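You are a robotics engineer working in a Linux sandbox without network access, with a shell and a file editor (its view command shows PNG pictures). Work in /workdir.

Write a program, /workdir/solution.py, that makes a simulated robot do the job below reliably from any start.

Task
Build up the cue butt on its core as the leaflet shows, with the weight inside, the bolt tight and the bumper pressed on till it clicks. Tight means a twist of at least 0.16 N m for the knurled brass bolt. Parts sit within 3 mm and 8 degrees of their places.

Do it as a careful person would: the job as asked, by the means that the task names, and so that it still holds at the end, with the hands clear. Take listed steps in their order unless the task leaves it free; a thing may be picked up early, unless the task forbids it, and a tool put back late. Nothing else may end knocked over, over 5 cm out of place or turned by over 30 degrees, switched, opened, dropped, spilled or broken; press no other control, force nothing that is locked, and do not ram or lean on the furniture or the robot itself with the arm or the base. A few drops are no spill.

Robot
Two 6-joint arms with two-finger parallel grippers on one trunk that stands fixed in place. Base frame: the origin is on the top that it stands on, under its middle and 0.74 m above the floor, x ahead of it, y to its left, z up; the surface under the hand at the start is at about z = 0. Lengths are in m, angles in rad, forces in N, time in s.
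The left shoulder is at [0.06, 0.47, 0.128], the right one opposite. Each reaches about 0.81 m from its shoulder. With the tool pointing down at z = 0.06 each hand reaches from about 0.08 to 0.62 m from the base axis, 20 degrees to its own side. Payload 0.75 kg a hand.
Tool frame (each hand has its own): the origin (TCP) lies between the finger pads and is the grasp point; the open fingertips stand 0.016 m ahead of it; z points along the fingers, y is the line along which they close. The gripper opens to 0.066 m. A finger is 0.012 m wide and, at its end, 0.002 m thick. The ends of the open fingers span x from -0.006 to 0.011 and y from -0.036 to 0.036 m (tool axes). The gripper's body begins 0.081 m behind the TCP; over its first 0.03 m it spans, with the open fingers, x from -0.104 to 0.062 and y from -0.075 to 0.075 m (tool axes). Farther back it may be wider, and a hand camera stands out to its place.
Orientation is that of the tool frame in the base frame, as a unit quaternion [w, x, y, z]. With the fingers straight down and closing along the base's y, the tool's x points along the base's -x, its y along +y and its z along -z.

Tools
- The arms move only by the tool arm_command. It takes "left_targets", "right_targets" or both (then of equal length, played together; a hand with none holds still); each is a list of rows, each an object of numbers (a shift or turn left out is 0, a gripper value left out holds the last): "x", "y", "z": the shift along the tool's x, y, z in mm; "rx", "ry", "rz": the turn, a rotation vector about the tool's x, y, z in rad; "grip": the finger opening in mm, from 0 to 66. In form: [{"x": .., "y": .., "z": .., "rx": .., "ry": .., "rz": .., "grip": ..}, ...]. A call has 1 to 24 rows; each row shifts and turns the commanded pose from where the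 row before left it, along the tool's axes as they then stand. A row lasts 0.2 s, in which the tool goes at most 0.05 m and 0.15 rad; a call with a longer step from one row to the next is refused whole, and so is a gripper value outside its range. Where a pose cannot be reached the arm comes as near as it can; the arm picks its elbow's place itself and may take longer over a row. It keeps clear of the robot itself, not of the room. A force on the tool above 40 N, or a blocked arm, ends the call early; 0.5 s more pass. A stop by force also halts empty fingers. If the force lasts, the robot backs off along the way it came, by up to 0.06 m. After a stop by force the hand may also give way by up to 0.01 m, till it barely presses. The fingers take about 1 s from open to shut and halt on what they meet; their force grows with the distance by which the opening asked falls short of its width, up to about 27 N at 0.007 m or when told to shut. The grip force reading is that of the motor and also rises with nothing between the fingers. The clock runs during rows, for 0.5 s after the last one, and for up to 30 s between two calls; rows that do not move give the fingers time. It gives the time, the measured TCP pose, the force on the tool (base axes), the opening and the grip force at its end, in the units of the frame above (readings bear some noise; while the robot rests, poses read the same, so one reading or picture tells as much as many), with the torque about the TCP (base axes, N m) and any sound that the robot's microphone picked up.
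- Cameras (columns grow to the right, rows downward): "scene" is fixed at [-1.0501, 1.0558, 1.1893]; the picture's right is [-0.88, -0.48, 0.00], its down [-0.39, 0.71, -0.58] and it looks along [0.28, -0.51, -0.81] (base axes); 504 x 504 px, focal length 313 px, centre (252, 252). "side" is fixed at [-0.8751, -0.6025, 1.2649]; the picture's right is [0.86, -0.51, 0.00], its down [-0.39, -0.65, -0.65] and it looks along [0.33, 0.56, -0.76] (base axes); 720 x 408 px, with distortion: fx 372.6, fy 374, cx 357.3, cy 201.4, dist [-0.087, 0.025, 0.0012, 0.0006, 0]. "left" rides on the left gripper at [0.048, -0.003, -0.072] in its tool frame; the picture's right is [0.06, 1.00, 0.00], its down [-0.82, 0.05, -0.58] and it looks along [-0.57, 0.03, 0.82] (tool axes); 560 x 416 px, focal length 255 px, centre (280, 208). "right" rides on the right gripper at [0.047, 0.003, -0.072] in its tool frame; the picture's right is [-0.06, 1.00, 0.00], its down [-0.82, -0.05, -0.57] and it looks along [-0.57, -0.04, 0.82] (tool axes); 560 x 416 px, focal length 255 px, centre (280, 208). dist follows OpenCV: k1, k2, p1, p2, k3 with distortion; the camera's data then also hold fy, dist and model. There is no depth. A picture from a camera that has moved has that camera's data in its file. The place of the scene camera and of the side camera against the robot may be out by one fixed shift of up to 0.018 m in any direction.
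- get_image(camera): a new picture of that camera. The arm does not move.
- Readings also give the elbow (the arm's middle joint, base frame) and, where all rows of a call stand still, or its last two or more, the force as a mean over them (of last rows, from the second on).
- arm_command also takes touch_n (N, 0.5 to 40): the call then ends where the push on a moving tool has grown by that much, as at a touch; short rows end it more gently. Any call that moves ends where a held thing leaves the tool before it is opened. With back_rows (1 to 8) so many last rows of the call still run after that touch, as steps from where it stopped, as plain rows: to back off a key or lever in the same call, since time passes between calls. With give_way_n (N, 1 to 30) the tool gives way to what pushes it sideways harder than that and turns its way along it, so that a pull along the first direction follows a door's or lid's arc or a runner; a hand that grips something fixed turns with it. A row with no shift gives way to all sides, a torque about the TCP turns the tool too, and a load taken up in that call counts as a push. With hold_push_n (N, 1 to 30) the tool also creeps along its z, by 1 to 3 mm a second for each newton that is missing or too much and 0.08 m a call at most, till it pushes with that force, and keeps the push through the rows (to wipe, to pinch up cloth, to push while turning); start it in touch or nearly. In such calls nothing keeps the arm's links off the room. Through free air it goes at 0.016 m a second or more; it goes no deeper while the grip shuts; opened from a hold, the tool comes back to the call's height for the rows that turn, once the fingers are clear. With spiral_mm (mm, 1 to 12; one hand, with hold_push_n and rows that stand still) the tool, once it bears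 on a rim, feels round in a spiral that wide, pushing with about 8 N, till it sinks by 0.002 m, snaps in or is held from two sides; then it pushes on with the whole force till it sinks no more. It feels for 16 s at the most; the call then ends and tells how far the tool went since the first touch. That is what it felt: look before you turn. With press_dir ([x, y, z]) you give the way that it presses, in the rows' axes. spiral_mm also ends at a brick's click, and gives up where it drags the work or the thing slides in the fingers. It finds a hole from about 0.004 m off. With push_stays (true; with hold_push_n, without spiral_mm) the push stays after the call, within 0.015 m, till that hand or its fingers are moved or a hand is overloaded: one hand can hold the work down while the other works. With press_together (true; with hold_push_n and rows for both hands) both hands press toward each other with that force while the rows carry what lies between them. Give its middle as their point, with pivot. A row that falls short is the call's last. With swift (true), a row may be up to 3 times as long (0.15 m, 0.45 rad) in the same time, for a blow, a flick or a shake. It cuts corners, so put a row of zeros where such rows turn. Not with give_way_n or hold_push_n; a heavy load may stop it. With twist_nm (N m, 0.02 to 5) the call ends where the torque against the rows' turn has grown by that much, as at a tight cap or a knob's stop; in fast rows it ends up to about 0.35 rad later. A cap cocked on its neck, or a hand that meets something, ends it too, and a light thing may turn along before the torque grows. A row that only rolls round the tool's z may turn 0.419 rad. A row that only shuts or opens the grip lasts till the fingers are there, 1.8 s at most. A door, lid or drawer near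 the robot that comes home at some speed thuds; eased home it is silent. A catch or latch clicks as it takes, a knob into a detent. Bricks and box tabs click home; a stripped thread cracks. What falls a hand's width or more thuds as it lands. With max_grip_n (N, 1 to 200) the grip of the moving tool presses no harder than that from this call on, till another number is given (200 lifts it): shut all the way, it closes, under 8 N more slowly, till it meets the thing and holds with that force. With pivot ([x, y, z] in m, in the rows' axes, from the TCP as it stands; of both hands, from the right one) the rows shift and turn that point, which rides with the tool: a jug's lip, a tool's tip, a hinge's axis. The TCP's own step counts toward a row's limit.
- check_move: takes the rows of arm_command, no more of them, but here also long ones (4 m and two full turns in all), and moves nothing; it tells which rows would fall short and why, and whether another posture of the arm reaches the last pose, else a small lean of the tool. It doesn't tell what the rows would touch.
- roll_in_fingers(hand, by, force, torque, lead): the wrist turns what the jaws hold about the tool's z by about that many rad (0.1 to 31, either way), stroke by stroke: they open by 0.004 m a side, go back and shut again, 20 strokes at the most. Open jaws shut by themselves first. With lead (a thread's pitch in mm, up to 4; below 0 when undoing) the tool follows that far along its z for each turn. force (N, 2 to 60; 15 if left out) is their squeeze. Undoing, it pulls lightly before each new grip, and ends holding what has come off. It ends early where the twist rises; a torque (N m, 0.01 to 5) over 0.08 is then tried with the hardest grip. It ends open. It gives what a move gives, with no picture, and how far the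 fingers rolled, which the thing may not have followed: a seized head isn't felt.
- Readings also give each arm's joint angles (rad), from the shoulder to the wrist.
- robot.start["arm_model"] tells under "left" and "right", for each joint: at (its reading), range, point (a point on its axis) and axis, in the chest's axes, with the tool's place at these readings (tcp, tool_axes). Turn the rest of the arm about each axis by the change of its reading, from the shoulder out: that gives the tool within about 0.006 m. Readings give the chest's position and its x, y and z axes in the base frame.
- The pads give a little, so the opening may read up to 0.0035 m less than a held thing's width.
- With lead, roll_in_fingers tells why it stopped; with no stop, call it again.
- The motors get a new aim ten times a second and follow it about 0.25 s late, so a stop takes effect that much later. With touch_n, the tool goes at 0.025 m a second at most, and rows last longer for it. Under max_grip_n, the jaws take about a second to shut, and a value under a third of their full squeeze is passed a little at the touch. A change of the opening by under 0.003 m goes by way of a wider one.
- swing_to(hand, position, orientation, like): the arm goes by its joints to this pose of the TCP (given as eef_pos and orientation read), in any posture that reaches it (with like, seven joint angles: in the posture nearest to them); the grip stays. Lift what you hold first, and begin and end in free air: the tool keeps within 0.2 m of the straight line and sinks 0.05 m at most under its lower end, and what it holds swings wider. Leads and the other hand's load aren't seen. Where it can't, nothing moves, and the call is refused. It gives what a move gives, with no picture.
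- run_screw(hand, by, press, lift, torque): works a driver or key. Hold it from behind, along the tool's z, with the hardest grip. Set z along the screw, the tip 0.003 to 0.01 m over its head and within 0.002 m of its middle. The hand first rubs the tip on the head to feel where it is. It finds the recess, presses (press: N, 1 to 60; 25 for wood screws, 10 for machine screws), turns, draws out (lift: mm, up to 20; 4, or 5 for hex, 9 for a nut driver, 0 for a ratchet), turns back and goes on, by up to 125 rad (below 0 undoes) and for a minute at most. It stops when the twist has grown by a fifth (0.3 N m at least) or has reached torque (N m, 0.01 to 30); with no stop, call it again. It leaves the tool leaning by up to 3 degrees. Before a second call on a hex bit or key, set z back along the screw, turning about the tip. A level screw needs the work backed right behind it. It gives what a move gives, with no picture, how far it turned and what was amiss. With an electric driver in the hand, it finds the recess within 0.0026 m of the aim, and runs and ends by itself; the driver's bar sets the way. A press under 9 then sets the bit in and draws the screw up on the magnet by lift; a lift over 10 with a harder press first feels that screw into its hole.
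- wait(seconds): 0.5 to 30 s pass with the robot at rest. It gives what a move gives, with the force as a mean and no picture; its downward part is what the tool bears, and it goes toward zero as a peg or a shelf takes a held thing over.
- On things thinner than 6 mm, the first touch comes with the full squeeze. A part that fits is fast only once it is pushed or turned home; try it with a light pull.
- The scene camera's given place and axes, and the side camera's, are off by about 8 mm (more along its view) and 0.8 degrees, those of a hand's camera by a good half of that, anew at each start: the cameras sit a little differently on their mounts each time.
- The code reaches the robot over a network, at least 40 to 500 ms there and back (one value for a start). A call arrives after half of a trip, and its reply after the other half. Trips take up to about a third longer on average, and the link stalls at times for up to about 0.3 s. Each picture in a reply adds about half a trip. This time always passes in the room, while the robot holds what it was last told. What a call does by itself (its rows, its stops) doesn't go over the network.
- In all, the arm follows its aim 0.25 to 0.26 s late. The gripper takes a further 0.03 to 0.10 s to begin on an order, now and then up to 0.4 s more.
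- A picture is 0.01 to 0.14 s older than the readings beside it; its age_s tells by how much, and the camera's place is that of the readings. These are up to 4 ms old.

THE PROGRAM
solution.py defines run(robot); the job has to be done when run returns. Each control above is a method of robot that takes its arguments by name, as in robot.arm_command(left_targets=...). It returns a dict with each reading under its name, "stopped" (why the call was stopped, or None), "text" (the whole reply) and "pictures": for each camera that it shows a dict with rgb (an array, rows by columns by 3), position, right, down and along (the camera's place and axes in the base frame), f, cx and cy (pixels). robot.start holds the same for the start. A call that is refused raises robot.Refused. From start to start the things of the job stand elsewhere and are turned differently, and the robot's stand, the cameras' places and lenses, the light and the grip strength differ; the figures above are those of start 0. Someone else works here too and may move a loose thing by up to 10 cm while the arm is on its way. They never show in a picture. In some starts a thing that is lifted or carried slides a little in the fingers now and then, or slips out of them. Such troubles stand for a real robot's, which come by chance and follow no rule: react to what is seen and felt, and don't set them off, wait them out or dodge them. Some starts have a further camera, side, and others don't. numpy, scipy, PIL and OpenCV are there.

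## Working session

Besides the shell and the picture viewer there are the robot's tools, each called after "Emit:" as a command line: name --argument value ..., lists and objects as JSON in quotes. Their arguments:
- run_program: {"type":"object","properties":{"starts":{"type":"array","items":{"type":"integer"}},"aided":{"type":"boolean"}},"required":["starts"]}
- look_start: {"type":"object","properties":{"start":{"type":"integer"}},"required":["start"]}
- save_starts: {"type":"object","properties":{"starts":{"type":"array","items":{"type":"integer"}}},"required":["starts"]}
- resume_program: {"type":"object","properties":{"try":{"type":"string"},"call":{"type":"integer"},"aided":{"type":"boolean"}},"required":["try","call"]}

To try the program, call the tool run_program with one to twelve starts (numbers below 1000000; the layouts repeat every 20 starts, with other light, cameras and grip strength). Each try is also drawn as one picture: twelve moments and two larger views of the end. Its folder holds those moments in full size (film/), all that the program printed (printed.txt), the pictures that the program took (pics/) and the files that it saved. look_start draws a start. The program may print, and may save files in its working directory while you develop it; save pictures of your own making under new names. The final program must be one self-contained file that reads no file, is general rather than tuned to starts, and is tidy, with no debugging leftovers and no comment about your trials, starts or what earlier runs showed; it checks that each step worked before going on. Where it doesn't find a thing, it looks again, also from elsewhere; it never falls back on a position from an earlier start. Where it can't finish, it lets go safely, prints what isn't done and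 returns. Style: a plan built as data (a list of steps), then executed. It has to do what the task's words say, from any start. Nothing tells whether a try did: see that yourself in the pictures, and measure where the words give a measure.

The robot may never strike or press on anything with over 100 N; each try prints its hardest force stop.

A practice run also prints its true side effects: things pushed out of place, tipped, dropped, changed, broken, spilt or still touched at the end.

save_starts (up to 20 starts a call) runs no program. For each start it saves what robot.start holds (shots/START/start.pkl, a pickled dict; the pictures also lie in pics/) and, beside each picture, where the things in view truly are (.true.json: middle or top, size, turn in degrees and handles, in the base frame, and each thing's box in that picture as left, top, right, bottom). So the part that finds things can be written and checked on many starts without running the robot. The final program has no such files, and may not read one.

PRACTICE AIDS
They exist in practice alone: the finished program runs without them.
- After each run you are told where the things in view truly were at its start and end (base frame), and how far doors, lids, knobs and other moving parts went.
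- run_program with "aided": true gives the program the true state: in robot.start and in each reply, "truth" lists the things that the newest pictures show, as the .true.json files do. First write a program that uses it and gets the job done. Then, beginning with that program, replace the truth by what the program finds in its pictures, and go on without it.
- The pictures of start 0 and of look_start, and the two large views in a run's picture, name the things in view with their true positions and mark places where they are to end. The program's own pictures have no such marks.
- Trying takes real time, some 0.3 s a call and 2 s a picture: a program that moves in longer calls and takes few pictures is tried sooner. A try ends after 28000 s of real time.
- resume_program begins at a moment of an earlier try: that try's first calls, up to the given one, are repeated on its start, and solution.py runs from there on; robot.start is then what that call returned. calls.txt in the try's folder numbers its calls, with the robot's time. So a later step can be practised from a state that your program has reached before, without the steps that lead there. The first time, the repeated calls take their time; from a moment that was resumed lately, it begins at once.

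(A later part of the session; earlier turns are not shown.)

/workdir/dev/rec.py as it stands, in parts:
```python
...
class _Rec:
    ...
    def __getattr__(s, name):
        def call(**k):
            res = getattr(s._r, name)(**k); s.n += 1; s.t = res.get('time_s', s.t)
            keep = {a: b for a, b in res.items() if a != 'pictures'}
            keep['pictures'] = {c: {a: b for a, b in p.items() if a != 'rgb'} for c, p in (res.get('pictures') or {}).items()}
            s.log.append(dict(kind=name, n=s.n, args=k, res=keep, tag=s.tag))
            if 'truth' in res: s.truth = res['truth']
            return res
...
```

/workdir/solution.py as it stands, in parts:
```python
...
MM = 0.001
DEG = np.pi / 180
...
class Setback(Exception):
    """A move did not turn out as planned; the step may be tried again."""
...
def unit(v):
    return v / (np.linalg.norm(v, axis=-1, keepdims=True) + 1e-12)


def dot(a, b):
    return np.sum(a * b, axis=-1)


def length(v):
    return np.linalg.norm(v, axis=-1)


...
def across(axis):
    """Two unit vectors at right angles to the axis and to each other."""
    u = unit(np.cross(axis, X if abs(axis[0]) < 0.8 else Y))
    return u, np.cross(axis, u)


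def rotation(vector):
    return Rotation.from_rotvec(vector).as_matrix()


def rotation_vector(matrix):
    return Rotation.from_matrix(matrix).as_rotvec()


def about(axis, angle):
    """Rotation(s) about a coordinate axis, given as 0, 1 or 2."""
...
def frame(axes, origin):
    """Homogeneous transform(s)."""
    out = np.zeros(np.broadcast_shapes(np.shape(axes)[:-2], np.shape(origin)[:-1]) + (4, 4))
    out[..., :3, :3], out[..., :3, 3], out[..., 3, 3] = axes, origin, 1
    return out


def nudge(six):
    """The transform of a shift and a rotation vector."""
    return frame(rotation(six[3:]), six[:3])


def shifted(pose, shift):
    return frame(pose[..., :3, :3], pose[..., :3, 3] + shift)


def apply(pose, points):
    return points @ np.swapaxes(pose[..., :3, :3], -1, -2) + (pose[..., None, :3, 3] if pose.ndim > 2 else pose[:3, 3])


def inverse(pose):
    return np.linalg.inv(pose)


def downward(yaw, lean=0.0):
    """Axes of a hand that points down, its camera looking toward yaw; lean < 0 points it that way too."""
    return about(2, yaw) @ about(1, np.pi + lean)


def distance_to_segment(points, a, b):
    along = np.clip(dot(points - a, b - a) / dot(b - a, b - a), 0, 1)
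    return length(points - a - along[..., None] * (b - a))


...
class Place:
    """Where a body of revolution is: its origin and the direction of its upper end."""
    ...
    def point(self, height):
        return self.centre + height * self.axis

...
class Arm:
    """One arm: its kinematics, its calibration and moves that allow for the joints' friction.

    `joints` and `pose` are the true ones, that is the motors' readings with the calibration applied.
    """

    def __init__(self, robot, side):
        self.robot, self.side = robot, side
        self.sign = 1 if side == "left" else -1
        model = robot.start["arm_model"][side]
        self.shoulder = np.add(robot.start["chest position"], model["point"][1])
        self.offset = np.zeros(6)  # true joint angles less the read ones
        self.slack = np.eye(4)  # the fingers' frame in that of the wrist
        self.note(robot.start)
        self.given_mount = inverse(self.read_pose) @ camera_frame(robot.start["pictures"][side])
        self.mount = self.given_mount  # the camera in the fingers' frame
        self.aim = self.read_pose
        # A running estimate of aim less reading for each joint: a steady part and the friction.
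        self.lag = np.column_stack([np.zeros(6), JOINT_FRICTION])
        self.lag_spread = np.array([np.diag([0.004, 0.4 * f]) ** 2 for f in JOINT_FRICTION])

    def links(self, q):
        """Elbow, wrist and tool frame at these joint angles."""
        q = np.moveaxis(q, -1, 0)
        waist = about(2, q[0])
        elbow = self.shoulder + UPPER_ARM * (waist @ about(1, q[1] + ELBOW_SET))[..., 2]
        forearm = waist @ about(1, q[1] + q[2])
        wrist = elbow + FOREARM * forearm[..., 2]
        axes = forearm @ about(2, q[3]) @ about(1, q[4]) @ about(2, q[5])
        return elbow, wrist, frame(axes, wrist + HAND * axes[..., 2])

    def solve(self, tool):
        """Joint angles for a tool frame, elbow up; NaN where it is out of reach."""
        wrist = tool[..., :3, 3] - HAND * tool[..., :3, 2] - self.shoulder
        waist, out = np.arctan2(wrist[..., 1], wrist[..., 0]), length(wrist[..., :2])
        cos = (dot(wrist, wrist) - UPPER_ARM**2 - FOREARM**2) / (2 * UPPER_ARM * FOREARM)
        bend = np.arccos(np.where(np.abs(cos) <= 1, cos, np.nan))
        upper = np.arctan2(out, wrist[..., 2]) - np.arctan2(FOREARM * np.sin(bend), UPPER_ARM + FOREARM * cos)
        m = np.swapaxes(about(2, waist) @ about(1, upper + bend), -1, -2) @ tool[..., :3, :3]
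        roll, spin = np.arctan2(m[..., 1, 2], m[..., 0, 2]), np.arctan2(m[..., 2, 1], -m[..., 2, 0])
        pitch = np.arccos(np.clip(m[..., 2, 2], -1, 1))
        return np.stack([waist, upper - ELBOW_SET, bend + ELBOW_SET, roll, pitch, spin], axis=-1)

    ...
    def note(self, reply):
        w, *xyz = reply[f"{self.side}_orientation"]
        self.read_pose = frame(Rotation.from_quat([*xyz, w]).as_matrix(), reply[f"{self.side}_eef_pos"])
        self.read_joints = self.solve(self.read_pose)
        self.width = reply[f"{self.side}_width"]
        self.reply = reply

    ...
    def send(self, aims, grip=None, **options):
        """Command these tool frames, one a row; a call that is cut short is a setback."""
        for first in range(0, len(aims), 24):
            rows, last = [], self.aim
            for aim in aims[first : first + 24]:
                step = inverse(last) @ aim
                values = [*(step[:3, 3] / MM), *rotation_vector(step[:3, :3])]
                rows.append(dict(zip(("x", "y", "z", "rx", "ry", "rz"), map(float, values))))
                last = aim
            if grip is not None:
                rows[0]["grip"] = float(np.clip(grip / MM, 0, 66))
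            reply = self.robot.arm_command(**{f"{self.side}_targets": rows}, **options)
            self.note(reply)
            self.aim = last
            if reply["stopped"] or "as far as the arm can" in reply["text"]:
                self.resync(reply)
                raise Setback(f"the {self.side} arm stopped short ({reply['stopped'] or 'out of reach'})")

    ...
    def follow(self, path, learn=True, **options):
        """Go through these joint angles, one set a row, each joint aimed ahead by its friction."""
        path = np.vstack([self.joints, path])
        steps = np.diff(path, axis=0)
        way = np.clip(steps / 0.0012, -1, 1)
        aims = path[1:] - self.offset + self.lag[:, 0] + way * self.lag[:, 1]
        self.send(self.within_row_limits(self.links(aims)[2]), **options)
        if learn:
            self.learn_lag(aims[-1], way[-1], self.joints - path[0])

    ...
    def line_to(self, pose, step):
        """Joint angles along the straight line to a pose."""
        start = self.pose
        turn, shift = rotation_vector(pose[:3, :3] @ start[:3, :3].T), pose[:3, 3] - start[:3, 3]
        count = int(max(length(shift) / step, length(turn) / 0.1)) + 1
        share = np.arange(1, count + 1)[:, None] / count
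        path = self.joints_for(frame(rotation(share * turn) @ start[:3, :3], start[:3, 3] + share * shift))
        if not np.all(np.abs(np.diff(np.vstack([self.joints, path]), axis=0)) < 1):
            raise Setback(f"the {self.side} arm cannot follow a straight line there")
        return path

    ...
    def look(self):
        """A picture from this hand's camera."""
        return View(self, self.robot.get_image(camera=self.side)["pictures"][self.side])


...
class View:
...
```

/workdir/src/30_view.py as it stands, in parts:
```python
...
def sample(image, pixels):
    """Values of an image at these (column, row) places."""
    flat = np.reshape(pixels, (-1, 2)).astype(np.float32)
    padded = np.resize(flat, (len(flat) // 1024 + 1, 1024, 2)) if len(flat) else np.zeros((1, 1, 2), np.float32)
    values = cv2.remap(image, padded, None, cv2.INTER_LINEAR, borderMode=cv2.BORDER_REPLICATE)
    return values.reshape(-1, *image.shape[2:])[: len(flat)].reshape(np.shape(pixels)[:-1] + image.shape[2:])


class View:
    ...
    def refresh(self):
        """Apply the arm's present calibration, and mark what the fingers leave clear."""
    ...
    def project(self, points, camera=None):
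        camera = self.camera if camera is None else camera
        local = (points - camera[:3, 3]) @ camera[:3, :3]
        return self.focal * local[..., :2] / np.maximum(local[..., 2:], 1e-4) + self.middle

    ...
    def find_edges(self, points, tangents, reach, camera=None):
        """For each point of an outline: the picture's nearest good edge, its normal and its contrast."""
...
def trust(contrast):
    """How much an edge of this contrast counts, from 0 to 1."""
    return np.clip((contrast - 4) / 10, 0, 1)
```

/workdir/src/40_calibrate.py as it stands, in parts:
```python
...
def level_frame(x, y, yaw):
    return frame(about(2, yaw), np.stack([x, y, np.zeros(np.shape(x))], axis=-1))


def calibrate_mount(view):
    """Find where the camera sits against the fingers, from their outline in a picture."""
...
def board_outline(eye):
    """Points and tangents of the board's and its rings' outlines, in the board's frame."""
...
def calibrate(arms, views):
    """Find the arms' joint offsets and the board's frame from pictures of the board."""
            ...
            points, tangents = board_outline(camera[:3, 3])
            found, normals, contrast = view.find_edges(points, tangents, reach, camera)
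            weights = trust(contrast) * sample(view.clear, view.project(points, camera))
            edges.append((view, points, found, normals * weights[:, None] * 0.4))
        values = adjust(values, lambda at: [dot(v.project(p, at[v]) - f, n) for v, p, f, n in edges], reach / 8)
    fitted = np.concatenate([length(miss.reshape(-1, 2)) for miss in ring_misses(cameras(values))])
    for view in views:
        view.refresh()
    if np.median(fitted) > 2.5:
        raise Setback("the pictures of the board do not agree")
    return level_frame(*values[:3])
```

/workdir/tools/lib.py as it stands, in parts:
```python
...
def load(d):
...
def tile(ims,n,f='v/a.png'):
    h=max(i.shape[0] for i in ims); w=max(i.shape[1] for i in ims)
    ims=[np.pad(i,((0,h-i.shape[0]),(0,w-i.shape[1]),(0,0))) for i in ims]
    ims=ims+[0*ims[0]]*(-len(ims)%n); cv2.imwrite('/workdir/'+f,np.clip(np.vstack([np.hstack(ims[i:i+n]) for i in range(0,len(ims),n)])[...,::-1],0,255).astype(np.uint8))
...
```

```bash
cd /workdir; cat > src/20_arm.py <<'E'


# ----------------------------------------------------------------------------------------- arms

UPPER_ARM, ELBOW_SET, FOREARM, HAND = np.hypot(0.3, 0.06), np.arctan2(0.06, 0.3), 0.3, 0.2
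JOINT_RANGE = np.array([[-2.6, -0.56, 0.4, -2.9, 0.3, -2.95], [2.6, 1.15, 3.0, 2.9, 2.13, 2.95]])
JOINT_FRICTION = np.array([3.5, 12.0, 9.0, 3.5, 4.0, 5.0]) * 1e-3  # how far a joint trails its aim
JOINT_SAG = np.array([0.0, 14.0, 9.0, 0.0, 0.0, 0.0]) * 1e-3
EASE_IN = np.array([0.4, 0.7, 0.9, 1.0, 1.0, 1.0])[:, None]  # shares of a move's last step
OPEN = 66 * MM


class Arm:
    """One arm: its kinematics, its calibration and moves that allow for the joints' friction.

    `joints` and `pose` are the true ones, that is the motors' readings with the calibration applied.
    """

    def __init__(self, robot, side):
        self.robot, self.side = robot, side
        self.sign = 1 if side == "left" else -1
        self.shoulder = np.add(robot.start["chest position"], robot.start["arm_model"][side]["point"][1])
        self.offset = np.zeros(6)  # true joint angles less the read ones
        self.slack = np.eye(4)  # the fingers' frame in that of the wrist
        self.note(robot.start)
        self.given_mount = inverse(self.read_pose) @ camera_frame(robot.start["pictures"][side])
        self.mount = self.given_mount  # the camera in the fingers' frame
        self.aim = self.read_pose
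        self.lag = -JOINT_SAG  # aim less reading, friction apart
        self.way = np.zeros(6)  # which way each joint went last
        self.load = None  # the thing in the fingers, placed in their frame

    def links(self, q):
        """Elbow, wrist and tool frame at these joint angles."""
        q = np.moveaxis(q, -1, 0)
        waist = about(2, q[0])
        elbow = self.shoulder + UPPER_ARM * (waist @ about(1, q[1] + ELBOW_SET))[..., 2]
        forearm = waist @ about(1, q[1] + q[2])
        wrist = elbow + FOREARM * forearm[..., 2]
        axes = forearm @ about(2, q[3]) @ about(1, q[4]) @ about(2, q[5])
        return elbow, wrist, frame(axes, wrist + HAND * axes[..., 2])

    def solve(self, tool):
        """Joint angles for a tool frame, elbow up; NaN where it is out of reach."""
        wrist = tool[..., :3, 3] - HAND * tool[..., :3, 2] - self.shoulder
        waist, out = np.arctan2(wrist[..., 1], wrist[..., 0]), length(wrist[..., :2])
        cos = (dot(wrist, wrist) - UPPER_ARM**2 - FOREARM**2) / (2 * UPPER_ARM * FOREARM)
        bend = np.arccos(np.where(np.abs(cos) <= 1, cos, np.nan))
        upper = np.arctan2(out, wrist[..., 2]) - np.arctan2(FOREARM * np.sin(bend), UPPER_ARM + FOREARM * cos)
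        m = np.swapaxes(about(2, waist) @ about(1, upper + bend), -1, -2) @ tool[..., :3, :3]
        roll, spin = np.arctan2(m[..., 1, 2], m[..., 0, 2]), np.arctan2(m[..., 2, 1], -m[..., 2, 0])
        pitch = np.arccos(np.clip(m[..., 2, 2], -1, 1))
        return np.stack([waist, upper - ELBOW_SET, bend + ELBOW_SET, roll, pitch, spin], axis=-1)

    def pose_at(self, q):
        return self.links(q)[2] @ self.slack

    def joints_for(self, pose):
        return self.solve(pose @ inverse(self.slack))

    def room(self, q):
        """How far the joints are from the ends of their ranges; negative if they are beyond."""
        read = q - self.offset
        return np.nan_to_num(np.minimum(read - JOINT_RANGE[0], JOINT_RANGE[1] - read).min(axis=-1), nan=-1)

    @property
    def joints(self):
        return self.read_joints + self.offset

    @property
    def pose(self):
        return self.pose_at(self.joints)

    def note(self, reply):
        w, *xyz = reply[f"{self.side}_orientation"]
        self.read_pose = frame(Rotation.from_quat([*xyz, w]).as_matrix(), reply[f"{self.side}_eef_pos"])
        self.read_joints = self.solve(self.read_pose)
        self.width = reply[f"{self.side}_width"]
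        self.reply = reply

    def anchor(self):
        """In free air, give the arm an absolute aim, so that the aim is known exactly again."""
        aim = self.links(self.read_joints - JOINT_SAG)[2]
        *xyz, w = map(float, Rotation.from_matrix(aim[:3, :3]).as_quat())
        target = {"position": aim[:3, 3].tolist(), "orientation": [w, *xyz]}
        self.note(self.robot.swing_to(hand=self.side, like=list(self.reply[f"{self.side}_joint angles"]), **target))
        self.aim, self.lag, self.way = aim, -JOINT_SAG, np.zeros(6)

    def send(self, aims, grip=None, **options):
        """Command these tool frames, one a row; a call that is cut short is a setback."""
        for first in range(0, len(aims), 24):
            rows, last = [], self.aim
            for aim in aims[first : first + 24]:
                step = inverse(last) @ aim
                values = [*(step[:3, 3] / MM), *rotation_vector(step[:3, :3])]
                rows.append(dict(zip(("x", "y", "z", "rx", "ry", "rz"), map(float, values))))
                last = aim
            if grip is not None:
                rows[0]["grip"] = float(np.clip(grip / MM, 0, 66))
            reply = self.robot.arm_command(**{f"{self.side}_targets": rows}, **options)
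            self.note(reply)
            self.aim = last
            if reply["stopped"] or "as far as the arm can" in reply["text"]:
                self.aim = self.read_pose
                raise Setback(f"the {self.side} arm stopped short ({reply['stopped'] or 'out of reach'})")

    def grip(self, width, **options):
        self.send([self.aim] * 2, grip=width, **options)

    def follow(self, path, learn=0.7, **options):
        """Go through these joint angles, one set a row, each joint aimed ahead by its friction."""
        path = np.vstack([self.joints, path])
        path = np.vstack([path[:-1], path[-2] + EASE_IN * (path[-1] - path[-2])])
        aims = []
        for before, after in zip(path, path[1:]):
            self.way = np.clip(self.way + (after - before) / 0.002, -1, 1)
            aims.append(after - self.offset + self.lag + self.way * JOINT_FRICTION)
        self.send(self.within_row_limits(self.links(np.array(aims))[2]), **options)
        self.lag = self.lag + learn * np.clip(path[-1] - self.joints, -0.02, 0.02)

    def within_row_limits(self, aims):
        out, last = [], self.aim
        for aim in aims:
            step = inverse(last) @ aim
            six = np.r_[step[:3, 3], rotation_vector(step[:3, :3])]
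            count = int(max(length(six[:3]) / 0.048, length(six[3:]) / 0.145)) + 1
            out += [last @ nudge(six * k / count) for k in range(1, count + 1)]
            last = aim
        return out

    def line(self, start, end, step):
        """Joint angles along the straight line between two poses, without the first."""
        turn, shift = rotation_vector(end[:3, :3] @ start[:3, :3].T), end[:3, 3] - start[:3, 3]
        count = int(max(length(shift) / step, length(turn) / 0.1)) + 1
        share = np.arange(count + 1)[:, None] / count
        path = self.joints_for(frame(rotation(share * turn) @ start[:3, :3], start[:3, 3] + share * shift))
        if not np.all(np.abs(np.diff(path, axis=0)) < 1):
            raise Setback(f"the {self.side} arm cannot follow a straight line there")
        return path[1:]

    def slide(self, pose, speed=0.06, **options):
        self.follow(self.line(self.pose, pose, speed * 0.2), **options)

    def settle(self, pose, onward, point=np.zeros(3), within=0.6 * MM, tries=6):
        """Bring a point of the hand exactly onto its line of travel, every joint set going that way.

        A joint that sticks cannot be nudged; so the hand backs off and comes in again each time.
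        """
        goal = self.joints_for(pose)
        step = goal - self.joints_for(shifted(pose, -10 * MM * onward))
        back = np.where(step > 0, 1, -1) * np.maximum(np.abs(step), 3.5 * JOINT_FRICTION)
        for attempt in range(tries):
            self.follow([goal - back, goal - back, goal], learn=0.9 if attempt < 2 else 0.6)
            miss = apply(self.pose, point) - apply(pose, point)
            if length(miss - 0.7 * dot(miss, onward) * onward) < within * (1 + 0.15 * attempt):
                break

    def look(self):
        """A picture from this hand's camera."""
        return View(self, self.robot.get_image(camera=self.side)["pictures"][self.side])


def camera_frame(picture):
    u, _, v = np.linalg.svd(np.column_stack([picture["right"], picture["down"], picture["along"]]))
    return frame(u @ v, picture["position"])
E
cat > src/50_shapes.py <<'E'


# --------------------------------------------------------------------------------------- things


@dataclass(frozen=True, eq=False)
class Shape:
    """A body of revolution: a pile of drums (radius, bottom, top), and the holes in its two ends."""

    drums: np.ndarray
    top_hole: float = 0.0
    bottom_hole: float = 0.0

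    @property
    def height(self):
        return self.drums[:, 2].max()

    @property
    def radius(self):
        return self.drums[:, 0].max()


def turned(*drums, top_hole=0.0, bottom_hole=0.0):
    """A shape from its sizes in mm."""
    return Shape(MM * np.array(drums, float), top_hole * MM, bottom_hole * MM)


def tube(height, hole=9.5):
    return turned((15, 0, height), top_hole=hole, bottom_hole=hole)


HOLDER = turned((62, 0, 15), (24, 15, 32), (15, 32, 56), (9, 56, 165), top_hole=5.8)
SHAPES = {
    "black ring": tube(5),
    "checked ring": tube(8),
    "red ring": tube(5),
    "blue ring": tube(5),
    "sleeve": tube(50),
    "cap": tube(20),
    "weight": turned((5, 0, 40)),
    "bolt": turned((4.5, 0, 16), (12, 16, 26)),
    "bumper": turned((15.5, 0, 18), bottom_hole=12.5),
    "holder": HOLDER,
}


@dataclass(eq=False)
class Thing:
    kind: str
    place: Place
    shape: Shape = None

    def __post_init__(self):
        self.shape = self.shape or SHAPES[self.kind]

    @property
    def middle(self):
        return self.place.point(self.shape.height / 2)

    def at(self, place):
        return replace(self, place=place)

    def moved(self, pose):
        return self.at(self.place.moved(pose))

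    def distance(self, points):
        """Signed distance from its surface; holes count as filled."""
        offset = points - self.place.foot
        up = offset @ self.place.axis
        out = np.sqrt(np.maximum(dot(offset, offset) - up**2, 0))
        nearest = np.inf
        for radius, bottom, top in self.shape.drums:
            aside, beyond = out - radius, np.maximum(bottom - up, up - top)
            outside = np.hypot(np.maximum(aside, 0), np.maximum(beyond, 0))
            nearest = np.minimum(nearest, outside + np.minimum(np.maximum(aside, beyond), 0))
        return nearest

    def spokes(self, count):
        u, v = across(self.place.axis)
        angles = (np.arange(count)[:, None] + 0.5) * 2 * np.pi / count
        return np.cos(angles) * u + np.sin(angles) * v

    def skin(self, count=8):
        """Points on its rims and half way between them."""
        rows = [(r, h) for r, bottom, top in self.shape.drums for h in (bottom, (bottom + top) / 2, top)]
        return np.vstack([self.place.point(h) + r * self.spokes(count) for r, h in rows])

    def hides(self, points, eye, shrink=0.25 * MM):
        """Whether it stands between the eye and each of these points."""
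        offset, ray = points - self.place.foot, eye - points
        up, climb = offset @ self.place.axis, ray @ self.place.axis + 1e-12
        a, b, c = dot(ray, ray) - climb**2 + 1e-12, dot(offset, ray) - up * climb, dot(offset, offset) - up**2
        hidden = np.zeros(np.shape(up), bool)
        for radius, bottom, top in self.shape.drums + shrink * np.array([-1, 1, -1]):
            spread = np.sqrt(np.maximum(b**2 - a * (c - radius**2), 0))
            ends = np.sort([(bottom - up) / climb, (top - up) / climb], axis=0)
            enter, leave = np.maximum((-b - spread) / a, ends[0]), np.minimum((-b + spread) / a, ends[1])
            hidden |= np.maximum(enter, 0) < np.minimum(leave, 1)
        return hidden
E
cat > src/70_scene.py <<'E'


# ---------------------------------------------------------------------------- room and clearance

LEAFLET_HALF_DEPTH, LEAFLET_HALF_WIDTH, LEAFLET_HEIGHT = 0.0965, 0.21, 0.265
LEAFLET_FACE = unit(np.array([LEAFLET_HEIGHT, LEAFLET_HALF_DEPTH]))
MAST_POLE = np.array([[0.0, 0.0, 0.09], [-0.17, 0.0, 0.59]])
MAST_FOOT = turned((51, 0, 58), (42, 58, 120))
ARM_BASE = turned((105, 0, 12), (72, 12, 85), (50, 85, 170))
# The hand's body as boxes in the tool's frame, each from its lowest to its highest corner.
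HAND_BOXES = MM * np.array(
    [
        [[-36, -75, -115], [36, 75, -75]],
        [[-35, -35, -220], [35, 35, -115]],
        [[-106, -25, -135], [-36, 25, -81]],
        [[36, -25, -105], [64, 25, -68]],
    ]
)
# A finger's section: z, least and greatest x, thickness.
FINGER = MM * np.array([[-75, -33, 28, 40], [-9, -11.5, 13, 12.5], [16, -3, 8, 2]])


def box_points(low, high, spacing):
    counts = np.ceil((high - low) / spacing).astype(int)
    cells = np.indices(counts + 1).reshape(3, -1).T
    return low + (high - low) * cells[np.any((cells == 0) | (cells == counts), axis=1)] / counts


BODY_POINTS = np.vstack([box_points(low, high, 25 * MM) for low, high in HAND_BOXES])


def finger_points(width):
    points = []
    for z in MM * np.array([16, 10, 3, -5, -15, -28, -42, -58]):
        low, high, thickness = (np.interp(z, FINGER[:, 0], FINGER[:, k]) for k in (1, 2, 3))
        xs = np.linspace(low, high, 3)
        points += [(x, side * (width / 2 + y), z) for x in xs for y in (0, thickness) for side in (1, -1)]
    return np.array(points)


class Scene:
    """What is known of the bench, and how far a hand is from all that."""

    def __init__(self, arms):
        self.board = self.leaflet = None  # their frames
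        self.things = []
        self.fixtures = [Thing("mast", Place(np.zeros(3)), MAST_FOOT)]
        self.fixtures += [Thing("base", Place(arm.shoulder * [1, 1, 0]), ARM_BASE) for arm in arms]

    def find(self, kind):
        return [thing for thing in self.things if thing.kind == kind]

    def board_distance(self, points):
        beyond = np.abs((points - self.board[:3, 3]) @ self.board[:3, :2]) - BOARD_HALF
        return length(np.maximum(beyond, 0)) + np.minimum(beyond.max(axis=-1), 0)

    def ground(self, points):
        """The height of the table or the board under these points."""
        return BOARD_TOP * (self.board_distance(points) < 0)

    def leaflet_distance(self, points):
        x, y, z = np.moveaxis(np.abs((points - self.leaflet[:3, 3]) @ self.leaflet[:3, :3]), -1, 0)
        face = (x - LEAFLET_HALF_DEPTH) * LEAFLET_FACE[0] + z * LEAFLET_FACE[1]
        face, end = np.maximum(face, z - LEAFLET_HEIGHT), y - LEAFLET_HALF_WIDTH
        return np.hypot(np.maximum(face, 0), np.maximum(end, 0)) + np.minimum(np.maximum(face, end), 0)

    def distance(self, points, skip=(), ground=True):
        """How far each point is from the nearest obstacle; good up to some centimetres."""
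        nearest = np.minimum(self.leaflet_distance(points) - 2 * MM, distance_to_segment(points, *MAST_POLE) - 24 * MM)
        if ground:
            above = points[..., 2] - BOARD_TOP
            board = np.where(above > 0, np.hypot(above, np.maximum(self.board_distance(points), 0)), above)
            board = np.where(above > 0, board, np.maximum(board, self.board_distance(points)))
            nearest = np.minimum(nearest, np.minimum(points[..., 2], board))
        for thing in self.things + self.fixtures:
            reach = np.hypot(thing.shape.radius, thing.shape.height / 2) + 0.04
            near = np.all(np.abs(points - thing.middle) < reach, axis=-1)
            if thing not in skip and near.any():
                nearest[near] = np.minimum(nearest[near], thing.distance(points[near]))
        return nearest

    def clearance(self, arm, q, width=None, load=None, skip=()):
        """The least room about the arm at each of these joint angles.

        The hand's body needs more room than the fingers do, and counts as that much nearer.
        """
        elbow, wrist, tool = arm.links(q)
        pose = tool @ arm.slack
        fingers = finger_points(arm.width if width is None else width)
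        if load is not None:
            fingers = np.vstack([fingers, load.skin()])
        forearm = elbow[:, None] + np.linspace(0, 1.1, 9)[:, None] * (wrist - elbow)[:, None]
        points = np.concatenate([apply(pose, np.vstack([fingers, BODY_POINTS])), forearm], axis=1)
        girth = np.repeat([0, 4 * MM, 42 * MM], [len(fingers), len(BODY_POINTS), 9])
        return (self.distance(points, skip) - girth).min(axis=1)

    def route(self, arm, goal):
        """Joint angles, one set a row, along a free way to the goal."""
        start = arm.joints
        end_room = self.clearance(arm, np.array([start, goal]), load=arm.load)

        def leg(a, b):
            count = int(max(np.abs(b - a).max() / 0.13, length((b - a)[:3]) / 0.085)) + 1
            return a + (b - a) * np.arange(1, count + 1)[:, None] / count

        def free(a, b):
            q = a + (b - a) * np.linspace(0, 1, 2 * len(leg(a, b)) + 2)[:, None]
            gone = length(arm.pose_at(q)[:, None, :3, 3] - arm.pose_at(np.array([start, goal]))[:, :3, 3])
            needed = np.minimum((end_room - 2 * MM + 0.15 * gone).min(axis=1), 25 * MM)
            return np.all(self.clearance(arm, q, load=arm.load) >= needed)

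        def raised(q, height):
            """Higher up, and drawn in toward the shoulder as far as that takes."""
            pose = arm.pose_at(q)
            inward = (arm.shoulder - pose[:3, 3]) * [1, 1, 0]
            options = arm.joints_for(shifted(pose, height * Z + np.linspace(0, 0.5, 11)[:, None] * inward))
            return next((option for option in options if arm.room(option) > 0), q)

        heights = (0.04, 0.09, 0.15, 0.22, 0.28)
        firsts = [q for q in [start] + [raised(start, h) for h in heights] if free(start, q)]
        lasts = [q for q in [goal] + [raised(goal, h) for h in heights] if free(q, goal)]
        ways = [[start, a, b, goal] for a in firsts for b in lasts]
        high = [np.r_[q[0], -0.15, 1.35, 0, 1.8, q[5]] for q in (start, goal)]
        ways += [[start, a, *via, b, goal] for a in firsts for b in lasts for via in (high[:1], high[1:], high)]
        for way in sorted(ways, key=lambda way: length(np.diff(way, axis=0)[:, :5]).sum()):
            if all(free(a, b) for a, b in zip(way[1:-2], way[2:-1])):
                return np.vstack([leg(a, b) for a, b in zip(way, way[1:]) if a is not b])
        raise Setback(f"no free way for the {arm.side} arm")

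    def travel(self, arm, pose, **options):
        arm.follow(self.route(arm, arm.joints_for(pose)), **options)
E
cat > dev/truth.py <<'E'
KIND={'butt core holder':'holder','black ring':'black ring','checked ring':'checked ring','red ring':'red ring','blue ring':'blue ring','brown burl sleeve':'sleeve','white butt cap':'cap','steel balance weight':'weight','knurled brass bolt':'bolt','rubber bumper':'bumper'}
def truth_scene(arms,truth):
    sc=Scene(arms)
    for o in truth:
        c=np.array(o['centre'])
        if 'board' in o['name']: sc.board=level_frame(c[0],c[1],(o['yaw']+90)*DEG)
        elif 'leaflet' in o['name']: sc.leaflet=level_frame(c[0],c[1],(o['yaw']+90)*DEG)
        else: k=KIND[o['name']]; sc.things.append(Thing(k,Place(c-Z*SHAPES[k].height/2)))
    return sc
E
cat > dev/e6.py <<'E'
def run(robot):
    np.set_printoptions(precision=1,suppress=True)
    arms=[Arm(robot,s) for s in('left','right')]; sc=truth_scene(arms,robot.start['truth']); rng=np.random.default_rng(1)
    for a in arms:
        a.anchor(); sc.travel(a,frame(downward(0),[.3,.45*a.sign,.3]))
    for a in arms:
        E=[]; n=0
        while n<36:
            tgt=apply(sc.board,np.array([-.02,.16*a.sign,.01])+rng.uniform(-.04,.04,3)*[1,1,0])
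            R=downward(rng.uniform(-np.pi,np.pi),rng.uniform(-.6,.4)); d=rng.uniform(.08,.24)
            T=frame(R,tgt-R@np.array([0.01,0,d])); q=a.joints_for(T)
            if a.room(q)<.05 or q[1]<-.3 or sc.clearance(a,q[None])[0]<.035: continue
            try: sc.travel(a,T)
            except Setback as e: print(e); continue
            n+=1; E.append((a.pose-T)[:3,3]/MM); robot.tag=('rand',n); a.look()
            if n%12==0:
                S=[]
                for k in range(6):
                    b=rng.choice([-1,1],6)*.03; a.follow([q+b,q+b,q]); robot.tag=('same',n,b); a.look(); S.append(length((a.pose-T)[:3,3])/MM)
                m=robot.n; a.settle(T,T[:3,2]); print(np.array(S),'settle',robot.n-m,(inverse(T)@a.pose)[:3,3]/MM)
        print(a.side,'rms',np.sqrt(np.mean(np.square(E),0)),a.lag*1e3)
        sc.travel(a,frame(downward(0),[.3,.45*a.sign,.3]))
E
cat src/*.py dev/truth.py dev/e6.py dev/rec.py > solution.py
```

```text
(no output)
```

Emit:
run_program --starts '[2,8,12]' --aided true

```text
start 2: the program ran to its end; ended at 526 s after 265 calls; force stops 0; side effects: none; picture: runs/009_start2/film.png
truly, at the start (base frame, m): butt core holder middle [0.303, 0.04, 0.092], turned -90.0 degrees; black ring middle [0.268, 0.155, 0.02], turned -90.0 degrees; checked ring middle [0.268, 0.218, 0.021], turned -90.0 degrees; black ring middle [0.333, 0.155, 0.02], turned -90.0 degrees; brown burl sleeve middle [0.338, 0.379, 0.025], turned -156.0 degrees; black ring middle [0.268, -0.075, 0.02], turned -90.0 degrees; checked ring middle [0.268, -0.138, 0.021], turned -90.0 degrees; black ring middle [0.333, -0.075, 0.02], turned -90.0 degrees; red ring middle [0.333, 0.218, 0.02], turned -90.0 degrees; white butt cap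 middle [0.407, 0.011, 0.019], turned -1.0 degrees; steel balance weight middle [0.421, 0.235, 0.02], turned 113.0 degrees; knurled brass bolt middle [0.391, -0.241, 0.013], turned -85.0 degrees; rubber bumper middle [0.161, 0.07, 0.009], turned 70.0 degrees; blue ring middle [0.288, 0.281, 0.02], turned -90.0 degrees; cue butt board middle [0.318, 0.04, 0.013], turned -90.0 degrees; cue butt leaflet middle [0.604, 0.026, 0.133], turned -84.0 degrees
truly, at the end (base frame, m): butt core holder middle [0.303, 0.04, 0.092], turned -90.0 degrees; black ring middle [0.268, 0.155, 0.02], turned -90.0 degrees; checked ring middle [0.268, 0.218, 0.021], turned -90.0 degrees; black ring middle [0.333, 0.155, 0.02], turned -90.0 degrees; brown burl sleeve middle [0.338, 0.379, 0.025], turned -156.0 degrees; black ring middle [0.268, -0.075, 0.02], turned -90.0 degrees; checked ring middle [0.268, -0.138, 0.021], turned -90.0 degrees; black ring middle [0.333, -0.075, 0.02], turned -90.0 degrees; red ring middle [0.333, 0.218, 0.02], turned -90.0 degrees; white butt cap middle [0.407, 0.011, 0.019], turned -1.0 degrees; steel balance weight middle [0.421, 0.235, 0.02], turned 113.0 degrees; knurled brass bolt middle [0.391, -0.241, 0.013], turned -85.0 degrees; rubber bumper middle [0.161, 0.07, 0.009], turned 70.0 degrees; blue ring middle [0.288, 0.281, 0.02], turned -90.0 degrees
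[1.  2.4 1.2 1.5 2.4 1.6] settle 2 [-0.2 -0.2  0.5]
[1.4 1.1 0.6 0.8 0.9 1. ] settle 2 [-0.3  0.4  0.9]
[0.9 2.3 1.1 1.8 1.  1. ] settle 2 [ 0.1 -0.4 -0.3]
left rms [0.9 1.3 2.3] [  0.9 -18.6 -17.1  -0.1  12.7  -1.7]
[1.4 2.  2.1 1.6 3.  1.4] settle 2 [-0.1 -0.  -1.3]
[3.1 2.6 2.9 1.4 2.6 1.6] settle 2 [0.2 0.6 0.4]
[2.1 1.8 2.4 2.3 3.2 1.7] settle 2 [ 0.  -0.4 -0.4]
right rms [1.3 1.2 2. ] [ -0.4 -24.9   2.9  -3.7  -4.8   2.8]
wall 595 cpu 8 calls 265 sim 526.0

start 8: the program ran to its end; ended at 583 s after 269 calls; force stops 0; side effects: none; picture: runs/009_start8/film.png
truly, at the start (base frame, m): butt core holder middle [0.308, 0.039, 0.092], turned -92.0 degrees; black ring middle [0.277, 0.156, 0.02], turned -92.0 degrees; checked ring middle [0.28, 0.219, 0.021], turned -92.0 degrees; black ring middle [0.342, 0.153, 0.02], turned -92.0 degrees; brown burl sleeve middle [0.389, 0.344, 0.016], turned -1.0 degrees; black ring middle [0.269, -0.074, 0.02], turned -92.0 degrees; checked ring middle [0.267, -0.137, 0.021], turned -92.0 degrees; black ring middle [0.334, -0.077, 0.02], turned -92.0 degrees; red ring middle [0.345, 0.216, 0.02], turned -92.0 degrees; white butt cap middle [0.085, -0.065, 0.01], turned 13.0 degrees; steel balance weight middle [0.143, 0.086, 0.02], turned 94.0 degrees; knurled brass bolt middle [0.403, -0.269, 0.013], turned 115.0 degrees; rubber bumper middle [0.39, -0.105, 0.019], turned -118.0 degrees; cue butt board middle [0.323, 0.039, 0.013], turned -92.0 degrees; blue ring middle [0.302, 0.281, 0.02], turned -92.0 degrees; cue butt leaflet middle [0.58, 0.045, 0.133], turned -97.0 degrees
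truly, at the end (base frame, m): butt core holder middle [0.308, 0.039, 0.092], turned -92.0 degrees; black ring middle [0.277, 0.156, 0.02], turned -92.0 degrees; checked ring middle [0.28, 0.219, 0.021], turned -92.0 degrees; black ring middle [0.342, 0.153, 0.02], turned -92.0 degrees; brown burl sleeve middle [0.389, 0.344, 0.016], turned -1.0 degrees; black ring middle [0.269, -0.074, 0.02], turned -92.0 degrees; checked ring middle [0.267, -0.137, 0.021], turned -92.0 degrees; black ring middle [0.334, -0.077, 0.02], turned -92.0 degrees; red ring middle [0.345, 0.216, 0.02], turned -92.0 degrees; white butt cap middle [0.085, -0.065, 0.01], turned 13.0 degrees; steel balance weight middle [0.143, 0.086, 0.02], turned 94.0 degrees; knurled brass bolt middle [0.403, -0.269, 0.013], turned 115.0 degrees; rubber bumper middle [0.39, -0.105, 0.019], turned -118.0 degrees; blue ring middle [0.302, 0.281, 0.02], turned -92.0 degrees
[2.3 3.  0.9 3.9 2.3 2.3] settle 2 [0.2 0.4 0.9]
[4.4 2.1 2.8 2.2 2.2 2.2] settle 2 [0.5 0.2 0.7]
[1.1 0.6 2.1 1.  2.5 3. ] settle 2 [-0.  -0.1  0.4]
left rms [1.3 1.4 2.3] [ -0.1 -19.4  -7.2  -3.5  -2.5  -4.2]
[2.2 1.9 1.3 2.5 1.2 2.4] settle 3 [-0.2 -0.1  1.1]
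[2.3 1.1 1.3 2.7 1.  2.1] settle 3 [ 0.   0.  -0.9]
[1.6 1.2 2.4 2.2 0.8 1. ] settle 4 [-0.3  0.5  0.1]
right rms [1.  1.1 1.8] [ -1.8 -14.4 -15.5   0.    6.9  -8.2]
wall 662 cpu 8 calls 269 sim 583.1

start 12: the program ran to its end; ended at 641 s after 262 calls; force stops 0; side effects: none; picture: runs/009_start12/film.png
truly, at the start (base frame, m): butt core holder middle [0.253, 0.04, 0.092], turned -90.0 degrees; black ring middle [0.218, 0.155, 0.02], turned -90.0 degrees; checked ring middle [0.218, 0.218, 0.021], turned -90.0 degrees; black ring middle [0.283, 0.155, 0.02], turned -90.0 degrees; brown burl sleeve middle [0.104, 0.161, 0.025], turned 124.0 degrees; black ring middle [0.218, -0.075, 0.02], turned -90.0 degrees; checked ring middle [0.218, -0.138, 0.021], turned -90.0 degrees; black ring middle [0.283, -0.075, 0.02], turned -90.0 degrees; red ring middle [0.283, 0.218, 0.02], turned -90.0 degrees; white butt cap middle [0.102, -0.249, 0.01], turned 9.0 degrees; steel balance weight middle [0.388, 0.167, 0.02], turned 176.0 degrees; knurled brass bolt middle [0.356, -0.151, 0.022], turned 5.0 degrees; rubber bumper middle [0.268, -0.278, 0.009], turned -102.0 degrees; cue butt board middle [0.268, 0.04, 0.013], turned -90.0 degrees; cue butt leaflet middle [0.539, -0.052, 0.133], turned -92.0 degrees; blue ring middle [0.238, 0.281, 0.02], turned -90.0 degrees
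truly, at the end (base frame, m): butt core holder middle [0.253, 0.04, 0.092], turned -90.0 degrees; black ring middle [0.218, 0.155, 0.02], turned -90.0 degrees; checked ring middle [0.218, 0.218, 0.021], turned -90.0 degrees; black ring middle [0.283, 0.155, 0.02], turned -90.0 degrees; brown burl sleeve middle [0.104, 0.161, 0.025], turned 124.0 degrees; black ring middle [0.218, -0.075, 0.02], turned -90.0 degrees; checked ring middle [0.218, -0.138, 0.021], turned -90.0 degrees; red ring middle [0.283, 0.218, 0.02], turned -90.0 degrees; white butt cap middle [0.102, -0.249, 0.01], turned 9.0 degrees; steel balance weight middle [0.388, 0.167, 0.02], turned 176.0 degrees; knurled brass bolt middle [0.356, -0.151, 0.022], turned 5.0 degrees; rubber bumper middle [0.268, -0.278, 0.009], turned -102.0 degrees; blue ring middle [0.238, 0.281, 0.02], turned -90.0 degrees
[1.5 2.  0.9 1.9 1.8 2.9] settle 2 [ 0.  -0.1 -0.4]
[1.3 1.9 1.4 0.9 0.4 0.8] settle 1 [0.3 0.1 0.7]
[2.8 0.9 3.3 1.1 1.6 1.2] settle 4 [-0.2 -0.1  0.3]
left rms [0.7 0.8 2.5] [ -2.3 -13.8 -17.9   3.   11.   -5.5]
[2.6 2.8 0.9 4.2 2.2 2.7] settle 3 [ 0.3 -0.2  0.3]
[3.3 2.1 1.2 2.1 2.6 2.2] settle 2 [-0.   0.1  0.6]
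[3.5 2.4 1.7 0.8 2.5 1.9] settle 2 [-0.5  0.2  0.4]
right rms [1.4 1.2 1.7] [  0.5 -19.4 -11.4   3.7   5.9  -5. ]
wall 700 cpu 8 calls 262 sim 640.6
```

```bash
cd /workdir; cat > tools/t3.py <<'E'
from lib import *
s=sys.argv[1]
log,arms,views,truth=load(f'runs/009_start{s}')
for a in arms: calibrate_mount([v for v in views if v.arm is a][0])
for v in views: v.refresh()
B=calibrate(arms,views[::3]); out=[]
for v in views:
    v.refresh(); a=v.arm; x=np.zeros(6); G=inverse(B)@v.hand
    for reach in(5,3,2,1.5):
        c=G@nudge(x)@a.mount; P,T=board_outline(c[:3,3]); f,n,k=v.find_edges(P,T,reach,c); w=trust(k)*sample(v.clear,v.project(P,c))
        r=least_squares(lambda y:np.r_[dot(v.project(P,G@nudge(y)@a.mount)-f,n)*w,y/np.repeat([.03,.06],3)],x,loss='cauchy',f_scale=.4,x_scale=MM); x=r.x
    good=(np.abs(r.fun[:-6])<.5)*w
    out.append(dict(side=a.side,tag=v.tag,q=v.read_joints,G=G@nudge(x),J=r.jac,x=x,good=good.sum(),all=w.sum(),med=np.median(np.abs(r.fun[:-6][w>.5])) if w.sum()>5 else 9))
pickle.dump((out,B,[(a.offset,a.slack,a.shoulder) for a in arms]),open(f'v/m{s}.pkl','wb'))
for side in('left','right'):
    o=[e for e in out if e['side']==side and e['good']>60]; E=np.array([e['x'] for e in o]); print(side,len(o),np.median([e['med'] for e in o]),E[:,:3].std(0)/MM,E[:,3:].std(0)/DEG)
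    for n in(12,24,36):
        E=np.array([e['x'] for e in o if e['tag'] and e['tag'][:2]==('same',n)])
        if len(E)>3: print('  same',E[:,:3].std(0)/MM,E[:,3:].std(0)/DEG)
E
python tools/t3.py 2 > v/o1 2>&1 & python tools/t3.py 8 > v/o2 2>&1; wait; python tools/t3.py 12; cat v/o1 v/o2
```

```text
Traceback (most recent call last):
  File "/workdir/tools/t3.py", line 6, in <module>
    B=calibrate(arms,views[::3]); out=[]
  File "/workdir/src/40_calibrate.py", line 135, in calibrate
    raise Setback("the pictures of the board do not agree")
lib.Setback: the pictures of the board do not agree
left 53 0.23259572583698385 [0.71 0.88 0.58] [0.28 0.21 0.14]
  same [0.1  0.14 0.12] [0.04 0.04 0.01]
  same [0.12 0.2  0.11] [0.03 0.02 0.02]
  same [0.36 0.2  0.34] [0.06 0.07 0.02]
right 45 0.14817384167276199 [1.63 1.24 0.5 ] [0.39 0.47 0.11]
  same [0.11 0.12 0.1 ] [0.04 0.01 0.02]
  same [0.19 0.1  0.14] [0.02 0.03 0.01]Traceback (most recent call last):
  File "/workdir/tools/t3.py", line 6, in <module>
    B=calibrate(arms,views[::3]); out=[]
  File "/workdir/src/40_calibrate.py", line 135, in calibrate
    raise Setback("the pictures of the board do not agree")
lib.Setback: the pictures of the board do not agree
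```

```bash
cd /workdir; sed -i 's/np.median(fitted) > 2.5/np.median(fitted) > 6/' src/40_calibrate.py; python tools/t3.py 12 > v/o1 2>&1 & python tools/t3.py 8 > v/o2 2>&1; wait; cat v/o1 v/o2
cat > tools/t4.py <<'E'
from lib import *
def torques(a,q):
    # gravity levers (m) of rough link masses about each joint
    e,w,T=a.links(q); z=T[...,:3,2]; x=T[...,:3,0]; wa=about(2,q[:,0]); fa=wa@about(1,q[:,1]+q[:,2]); ya=wa[...,1]; pa=(fa@about(2,q[:,3]))[...,1]
    pts=[(.8,a.shoulder+.65*(e-a.shoulder),1),(.75,(e+w)/2,2),(.85,w+.08*z-.01*x,5)]
    J=[(a.shoulder,np.tile(Z,(len(q),1))),(a.shoulder,ya),(e,ya),(w,fa[...,2]),(w,pa),(w,z)]
    return np.column_stack([sum(m*9.81*dot(np.cross(p-o,-Z),ax) for m,p,k in pts if k>=j) for j,(o,ax) in enumerate(J)])
models={'off':lambda q,t:[],'grav':lambda q,t:[(j,t[:,j]) for j in(1,2,3,4)],'gain':lambda q,t:[(j,q[:,j]-q[:,j].mean()) for j in range(6)],
 'sin':lambda q,t:[(j,f(q[:,j])) for j in range(6) for f in(np.sin,np.cos)],
 'sign':lambda q,t:[(j,np.tanh(t[:,j]/.05)) for j in(3,4,5)],
 'grav+sign':lambda q,t:[(j,t[:,j]) for j in(1,2,3,4)]+[(j,np.tanh(t[:,j]/.05)) for j in(3,4,5)],
 'grav+gain':lambda q,t:[(j,t[:,j]) for j in(1,2,3,4)]+[(j,q[:,j]-q[:,j].mean()) for j in range(6)]}
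for s in sys.argv[1:]:
    out,B,A=pickle.load(open(f'v/m{s}.pkl','rb'))
    for side,(off,sl,sh) in zip(('left','right'),A):
        a=Arm.__new__(Arm); a.shoulder=sh
        o=[e for e in out if e['side']==side and e['good']>70 and e['good']>.55*e['all'] and (not e['tag'] or e['tag'][0]=='rand')]
        q=np.array([e['q'] for e in o]); G=np.array([e['G'] for e in o]); t=torques(a,q)
        W=np.array([np.linalg.cholesky(np.linalg.inv(np.linalg.inv(e['J'].T@e['J'])*.25+np.diag(np.repeat([.0002,.001],3))**2)).T for e in o])
        for name,m in models.items():
            F=m(q,t)
            def err(x):
                qq=q+x[:6]
                for (j,f),c in zip(F,x[18:]): qq[:,j]+=c*f
                D=inverse(G)@nudge(x[12:18])@inverse(B)@a.links(qq)[2]@nudge(x[6:12]); return np.c_[D[:,:3,3],rotation_vector(D[:,:3,:3])]
            r=least_squares(lambda x:np.r_[np.einsum('nij,nj->ni',W,err(x)).ravel(),x/np.r_[[.05]*6,[.002]*3,[.01]*3,.01,.01,.001,.001,.001,.02,[.03]*len(F)]],np.r_[off,np.zeros(12+len(F))],loss='soft_l1',f_scale=2,x_scale=.001)
            E=np.abs(err(r.x)); print(s,side,len(o),'%-10s'%name,round(r.cost),np.median(E[:,:3],0)/MM,np.median(E[:,3:],0)/DEG,np.round(r.x[18:]*1e3,1) if name in('grav','gain','grav+sign') else '')
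E
python tools/t4.py 2 8 12
```

```text
left 54 0.22362813991419772 [0.92 0.95 0.56] [0.26 0.25 0.12]
  same [0.16 0.21 0.14] [0.03 0.02 0.02]
  same [0.11 0.1  0.09] [0.02 0.02 0.02]
  same [0.15 0.22 0.08] [0.04 0.03 0.03]
right 45 0.1516530905781902 [1.18 0.91 0.47] [0.22 0.3  0.11]
  same [0.1  0.08 0.07] [0.02 0.03 0.01]
  same [0.16 0.14 0.18] [0.04 0.04 0.03]
left 53 0.23259572583698385 [0.71 0.88 0.58] [0.28 0.21 0.14]
  same [0.1  0.14 0.12] [0.04 0.04 0.01]
  same [0.12 0.2  0.11] [0.03 0.02 0.02]
  same [0.36 0.2  0.34] [0.06 0.07 0.02]
right 45 0.14817384167276199 [1.63 1.24 0.5 ] [0.39 0.47 0.11]
  same [0.11 0.12 0.1 ] [0.04 0.01 0.02]
  same [0.19 0.1  0.14] [0.02 0.03 0.01]Traceback (most recent call last):
  File "/workdir/tools/t4.py", line 14, in <module>
    out,B,A=pickle.load(open(f'v/m{s}.pkl','rb'))
                        ~~~~^^^^^^^^^^^^^^^^^^^^
FileNotFoundError: [Errno 2] No such file or directory: 'v/m2.pkl'
```

```bash
cd /workdir; python tools/t3.py 2 | grep -v same; python tools/t4.py 2 8 12
```

```text
left 54 0.2611844083488063 [1.47 1.42 0.71] [0.42 0.4  0.15]
right 47 0.16018150158114056 [0.95 1.15 0.35] [0.27 0.25 0.12]
2 left 33 off        143 [0.39 0.59 0.33] [0.15 0.08 0.08] 
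2 left 33 grav       137 [0.36 0.64 0.35] [0.15 0.09 0.07] [-0.6 -3.1  2.7  3.8]
2 left 33 gain       126 [0.39 0.54 0.4 ] [0.16 0.11 0.04] [ 1.7  1.2  3.9 -0.1  1.9  0.9]
2 left 33 sin        125 [0.36 0.56 0.32] [0.17 0.1  0.04] 
2 left 33 sign       136 [0.35 0.53 0.34] [0.15 0.09 0.08] 
2 left 33 grav+sign  131 [0.39 0.62 0.35] [0.17 0.1  0.07] [-0.6 -3.3 -4.5  0.9  1.3  0.7 -3.3]
2 left 33 grav+gain  125 [0.38 0.53 0.35] [0.16 0.11 0.04] 
2 right 24 off        64 [0.46 0.59 0.21] [0.13 0.12 0.04] 
2 right 24 grav       62 [0.5  0.51 0.21] [0.12 0.13 0.04] [-0.  -1.4 -3.7 -0.5]
2 right 24 gain       63 [0.48 0.55 0.21] [0.12 0.13 0.04] [0.1 0.9 1.1 1.6 0.6 0.1]
2 right 24 sin        60 [0.46 0.53 0.22] [0.12 0.14 0.04] 
2 right 24 sign       63 [0.42 0.58 0.22] [0.13 0.12 0.03] 
2 right 24 grav+sign  61 [0.44 0.47 0.21] [0.12 0.15 0.03] [-0.1 -1.7 -7.  -2.3  0.7  0.4 10.3]
2 right 24 grav+gain  62 [0.48 0.51 0.21] [0.12 0.12 0.04] 
8 left 31 off        101 [0.44 0.41 0.34] [0.08 0.17 0.06] 
8 left 31 grav       99 [0.42 0.35 0.35] [0.08 0.17 0.05] [ 0.1 -1.8  3.8  3. ]
8 left 31 gain       90 [0.39 0.36 0.27] [0.09 0.18 0.04] [ 0.1  3.8  3.2 -2.8  1.8  0.5]
8 left 31 sin        87 [0.38 0.39 0.29] [0.09 0.18 0.03] 
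8 left 31 sign       100 [0.45 0.39 0.35] [0.08 0.17 0.05] 
8 left 31 grav+sign  97 [0.43 0.36 0.35] [0.08 0.16 0.04] [  0.1  -2.    4.2   0.5   0.1   0.6 -13.1]
8 left 31 grav+gain  89 [0.37 0.33 0.27] [0.09 0.17 0.04] 
8 right 26 off        76 [0.29 0.18 0.19] [0.07 0.07 0.04] 
8 right 26 grav       69 [0.31 0.22 0.16] [0.07 0.07 0.04] [ 0.5 -2.6  1.9 -0.5]
8 right 26 gain       67 [0.27 0.19 0.16] [0.06 0.08 0.03] [-3.4  2.3  1.2 -1.8  1.8  0.3]
8 right 26 sin        66 [0.23 0.19 0.19] [0.06 0.08 0.02] 
8 right 26 sign       75 [0.29 0.17 0.18] [0.07 0.07 0.04] 
8 right 26 grav+sign  69 [0.3  0.23 0.16] [0.08 0.07 0.04] [ 0.5 -2.8  1.  -1.7  0.3  0.3 -8.8]
8 right 26 grav+gain  67 [0.3  0.21 0.17] [0.07 0.07 0.03] 
12 left 32 off        143 [0.47 0.36 0.3 ] [0.12 0.09 0.06] 
12 left 32 grav       141 [0.46 0.34 0.32] [0.11 0.11 0.06] [ 0.1 -0.9 -2.3  0.1]
12 left 32 gain       137 [0.42 0.33 0.32] [0.13 0.12 0.06] [-0.2  2.8  1.7  1.4  1.2  0.5]
12 left 32 sin        116 [0.39 0.3  0.24] [0.11 0.09 0.05] 
12 left 32 sign       136 [0.41 0.34 0.29] [0.13 0.09 0.05] 
12 left 32 grav+sign  133 [0.41 0.31 0.32] [0.12 0.1  0.05] [  0.2  -0.9  -6.6  -3.4   1.    0.9 -48.4]
12 left 32 grav+gain  131 [0.44 0.35 0.21] [0.12 0.1  0.06] 
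12 right 21 off        46 [0.5  0.37 0.27] [0.1  0.14 0.04] 
12 right 21 grav       45 [0.5  0.37 0.32] [0.1  0.14 0.04] [ 0.1 -0.9  2.2  4.7]
12 right 21 gain       45 [0.49 0.38 0.27] [0.09 0.14 0.05] [ 1.3  1.9  1.  -0.4 -0.4  0.3]
12 right 21 sin        43 [0.48 0.44 0.28] [0.1  0.15 0.05] 
12 right 21 sign       45 [0.5  0.32 0.29] [0.12 0.14 0.04] 
12 right 21 grav+sign  44 [0.5  0.35 0.32] [0.11 0.14 0.04] [ 0.1 -0.8  2.6  2.6 -0.1  0.4 -6.7]
12 right 21 grav+gain  43 [0.48 0.35 0.31] [0.1  0.14 0.04] 
```

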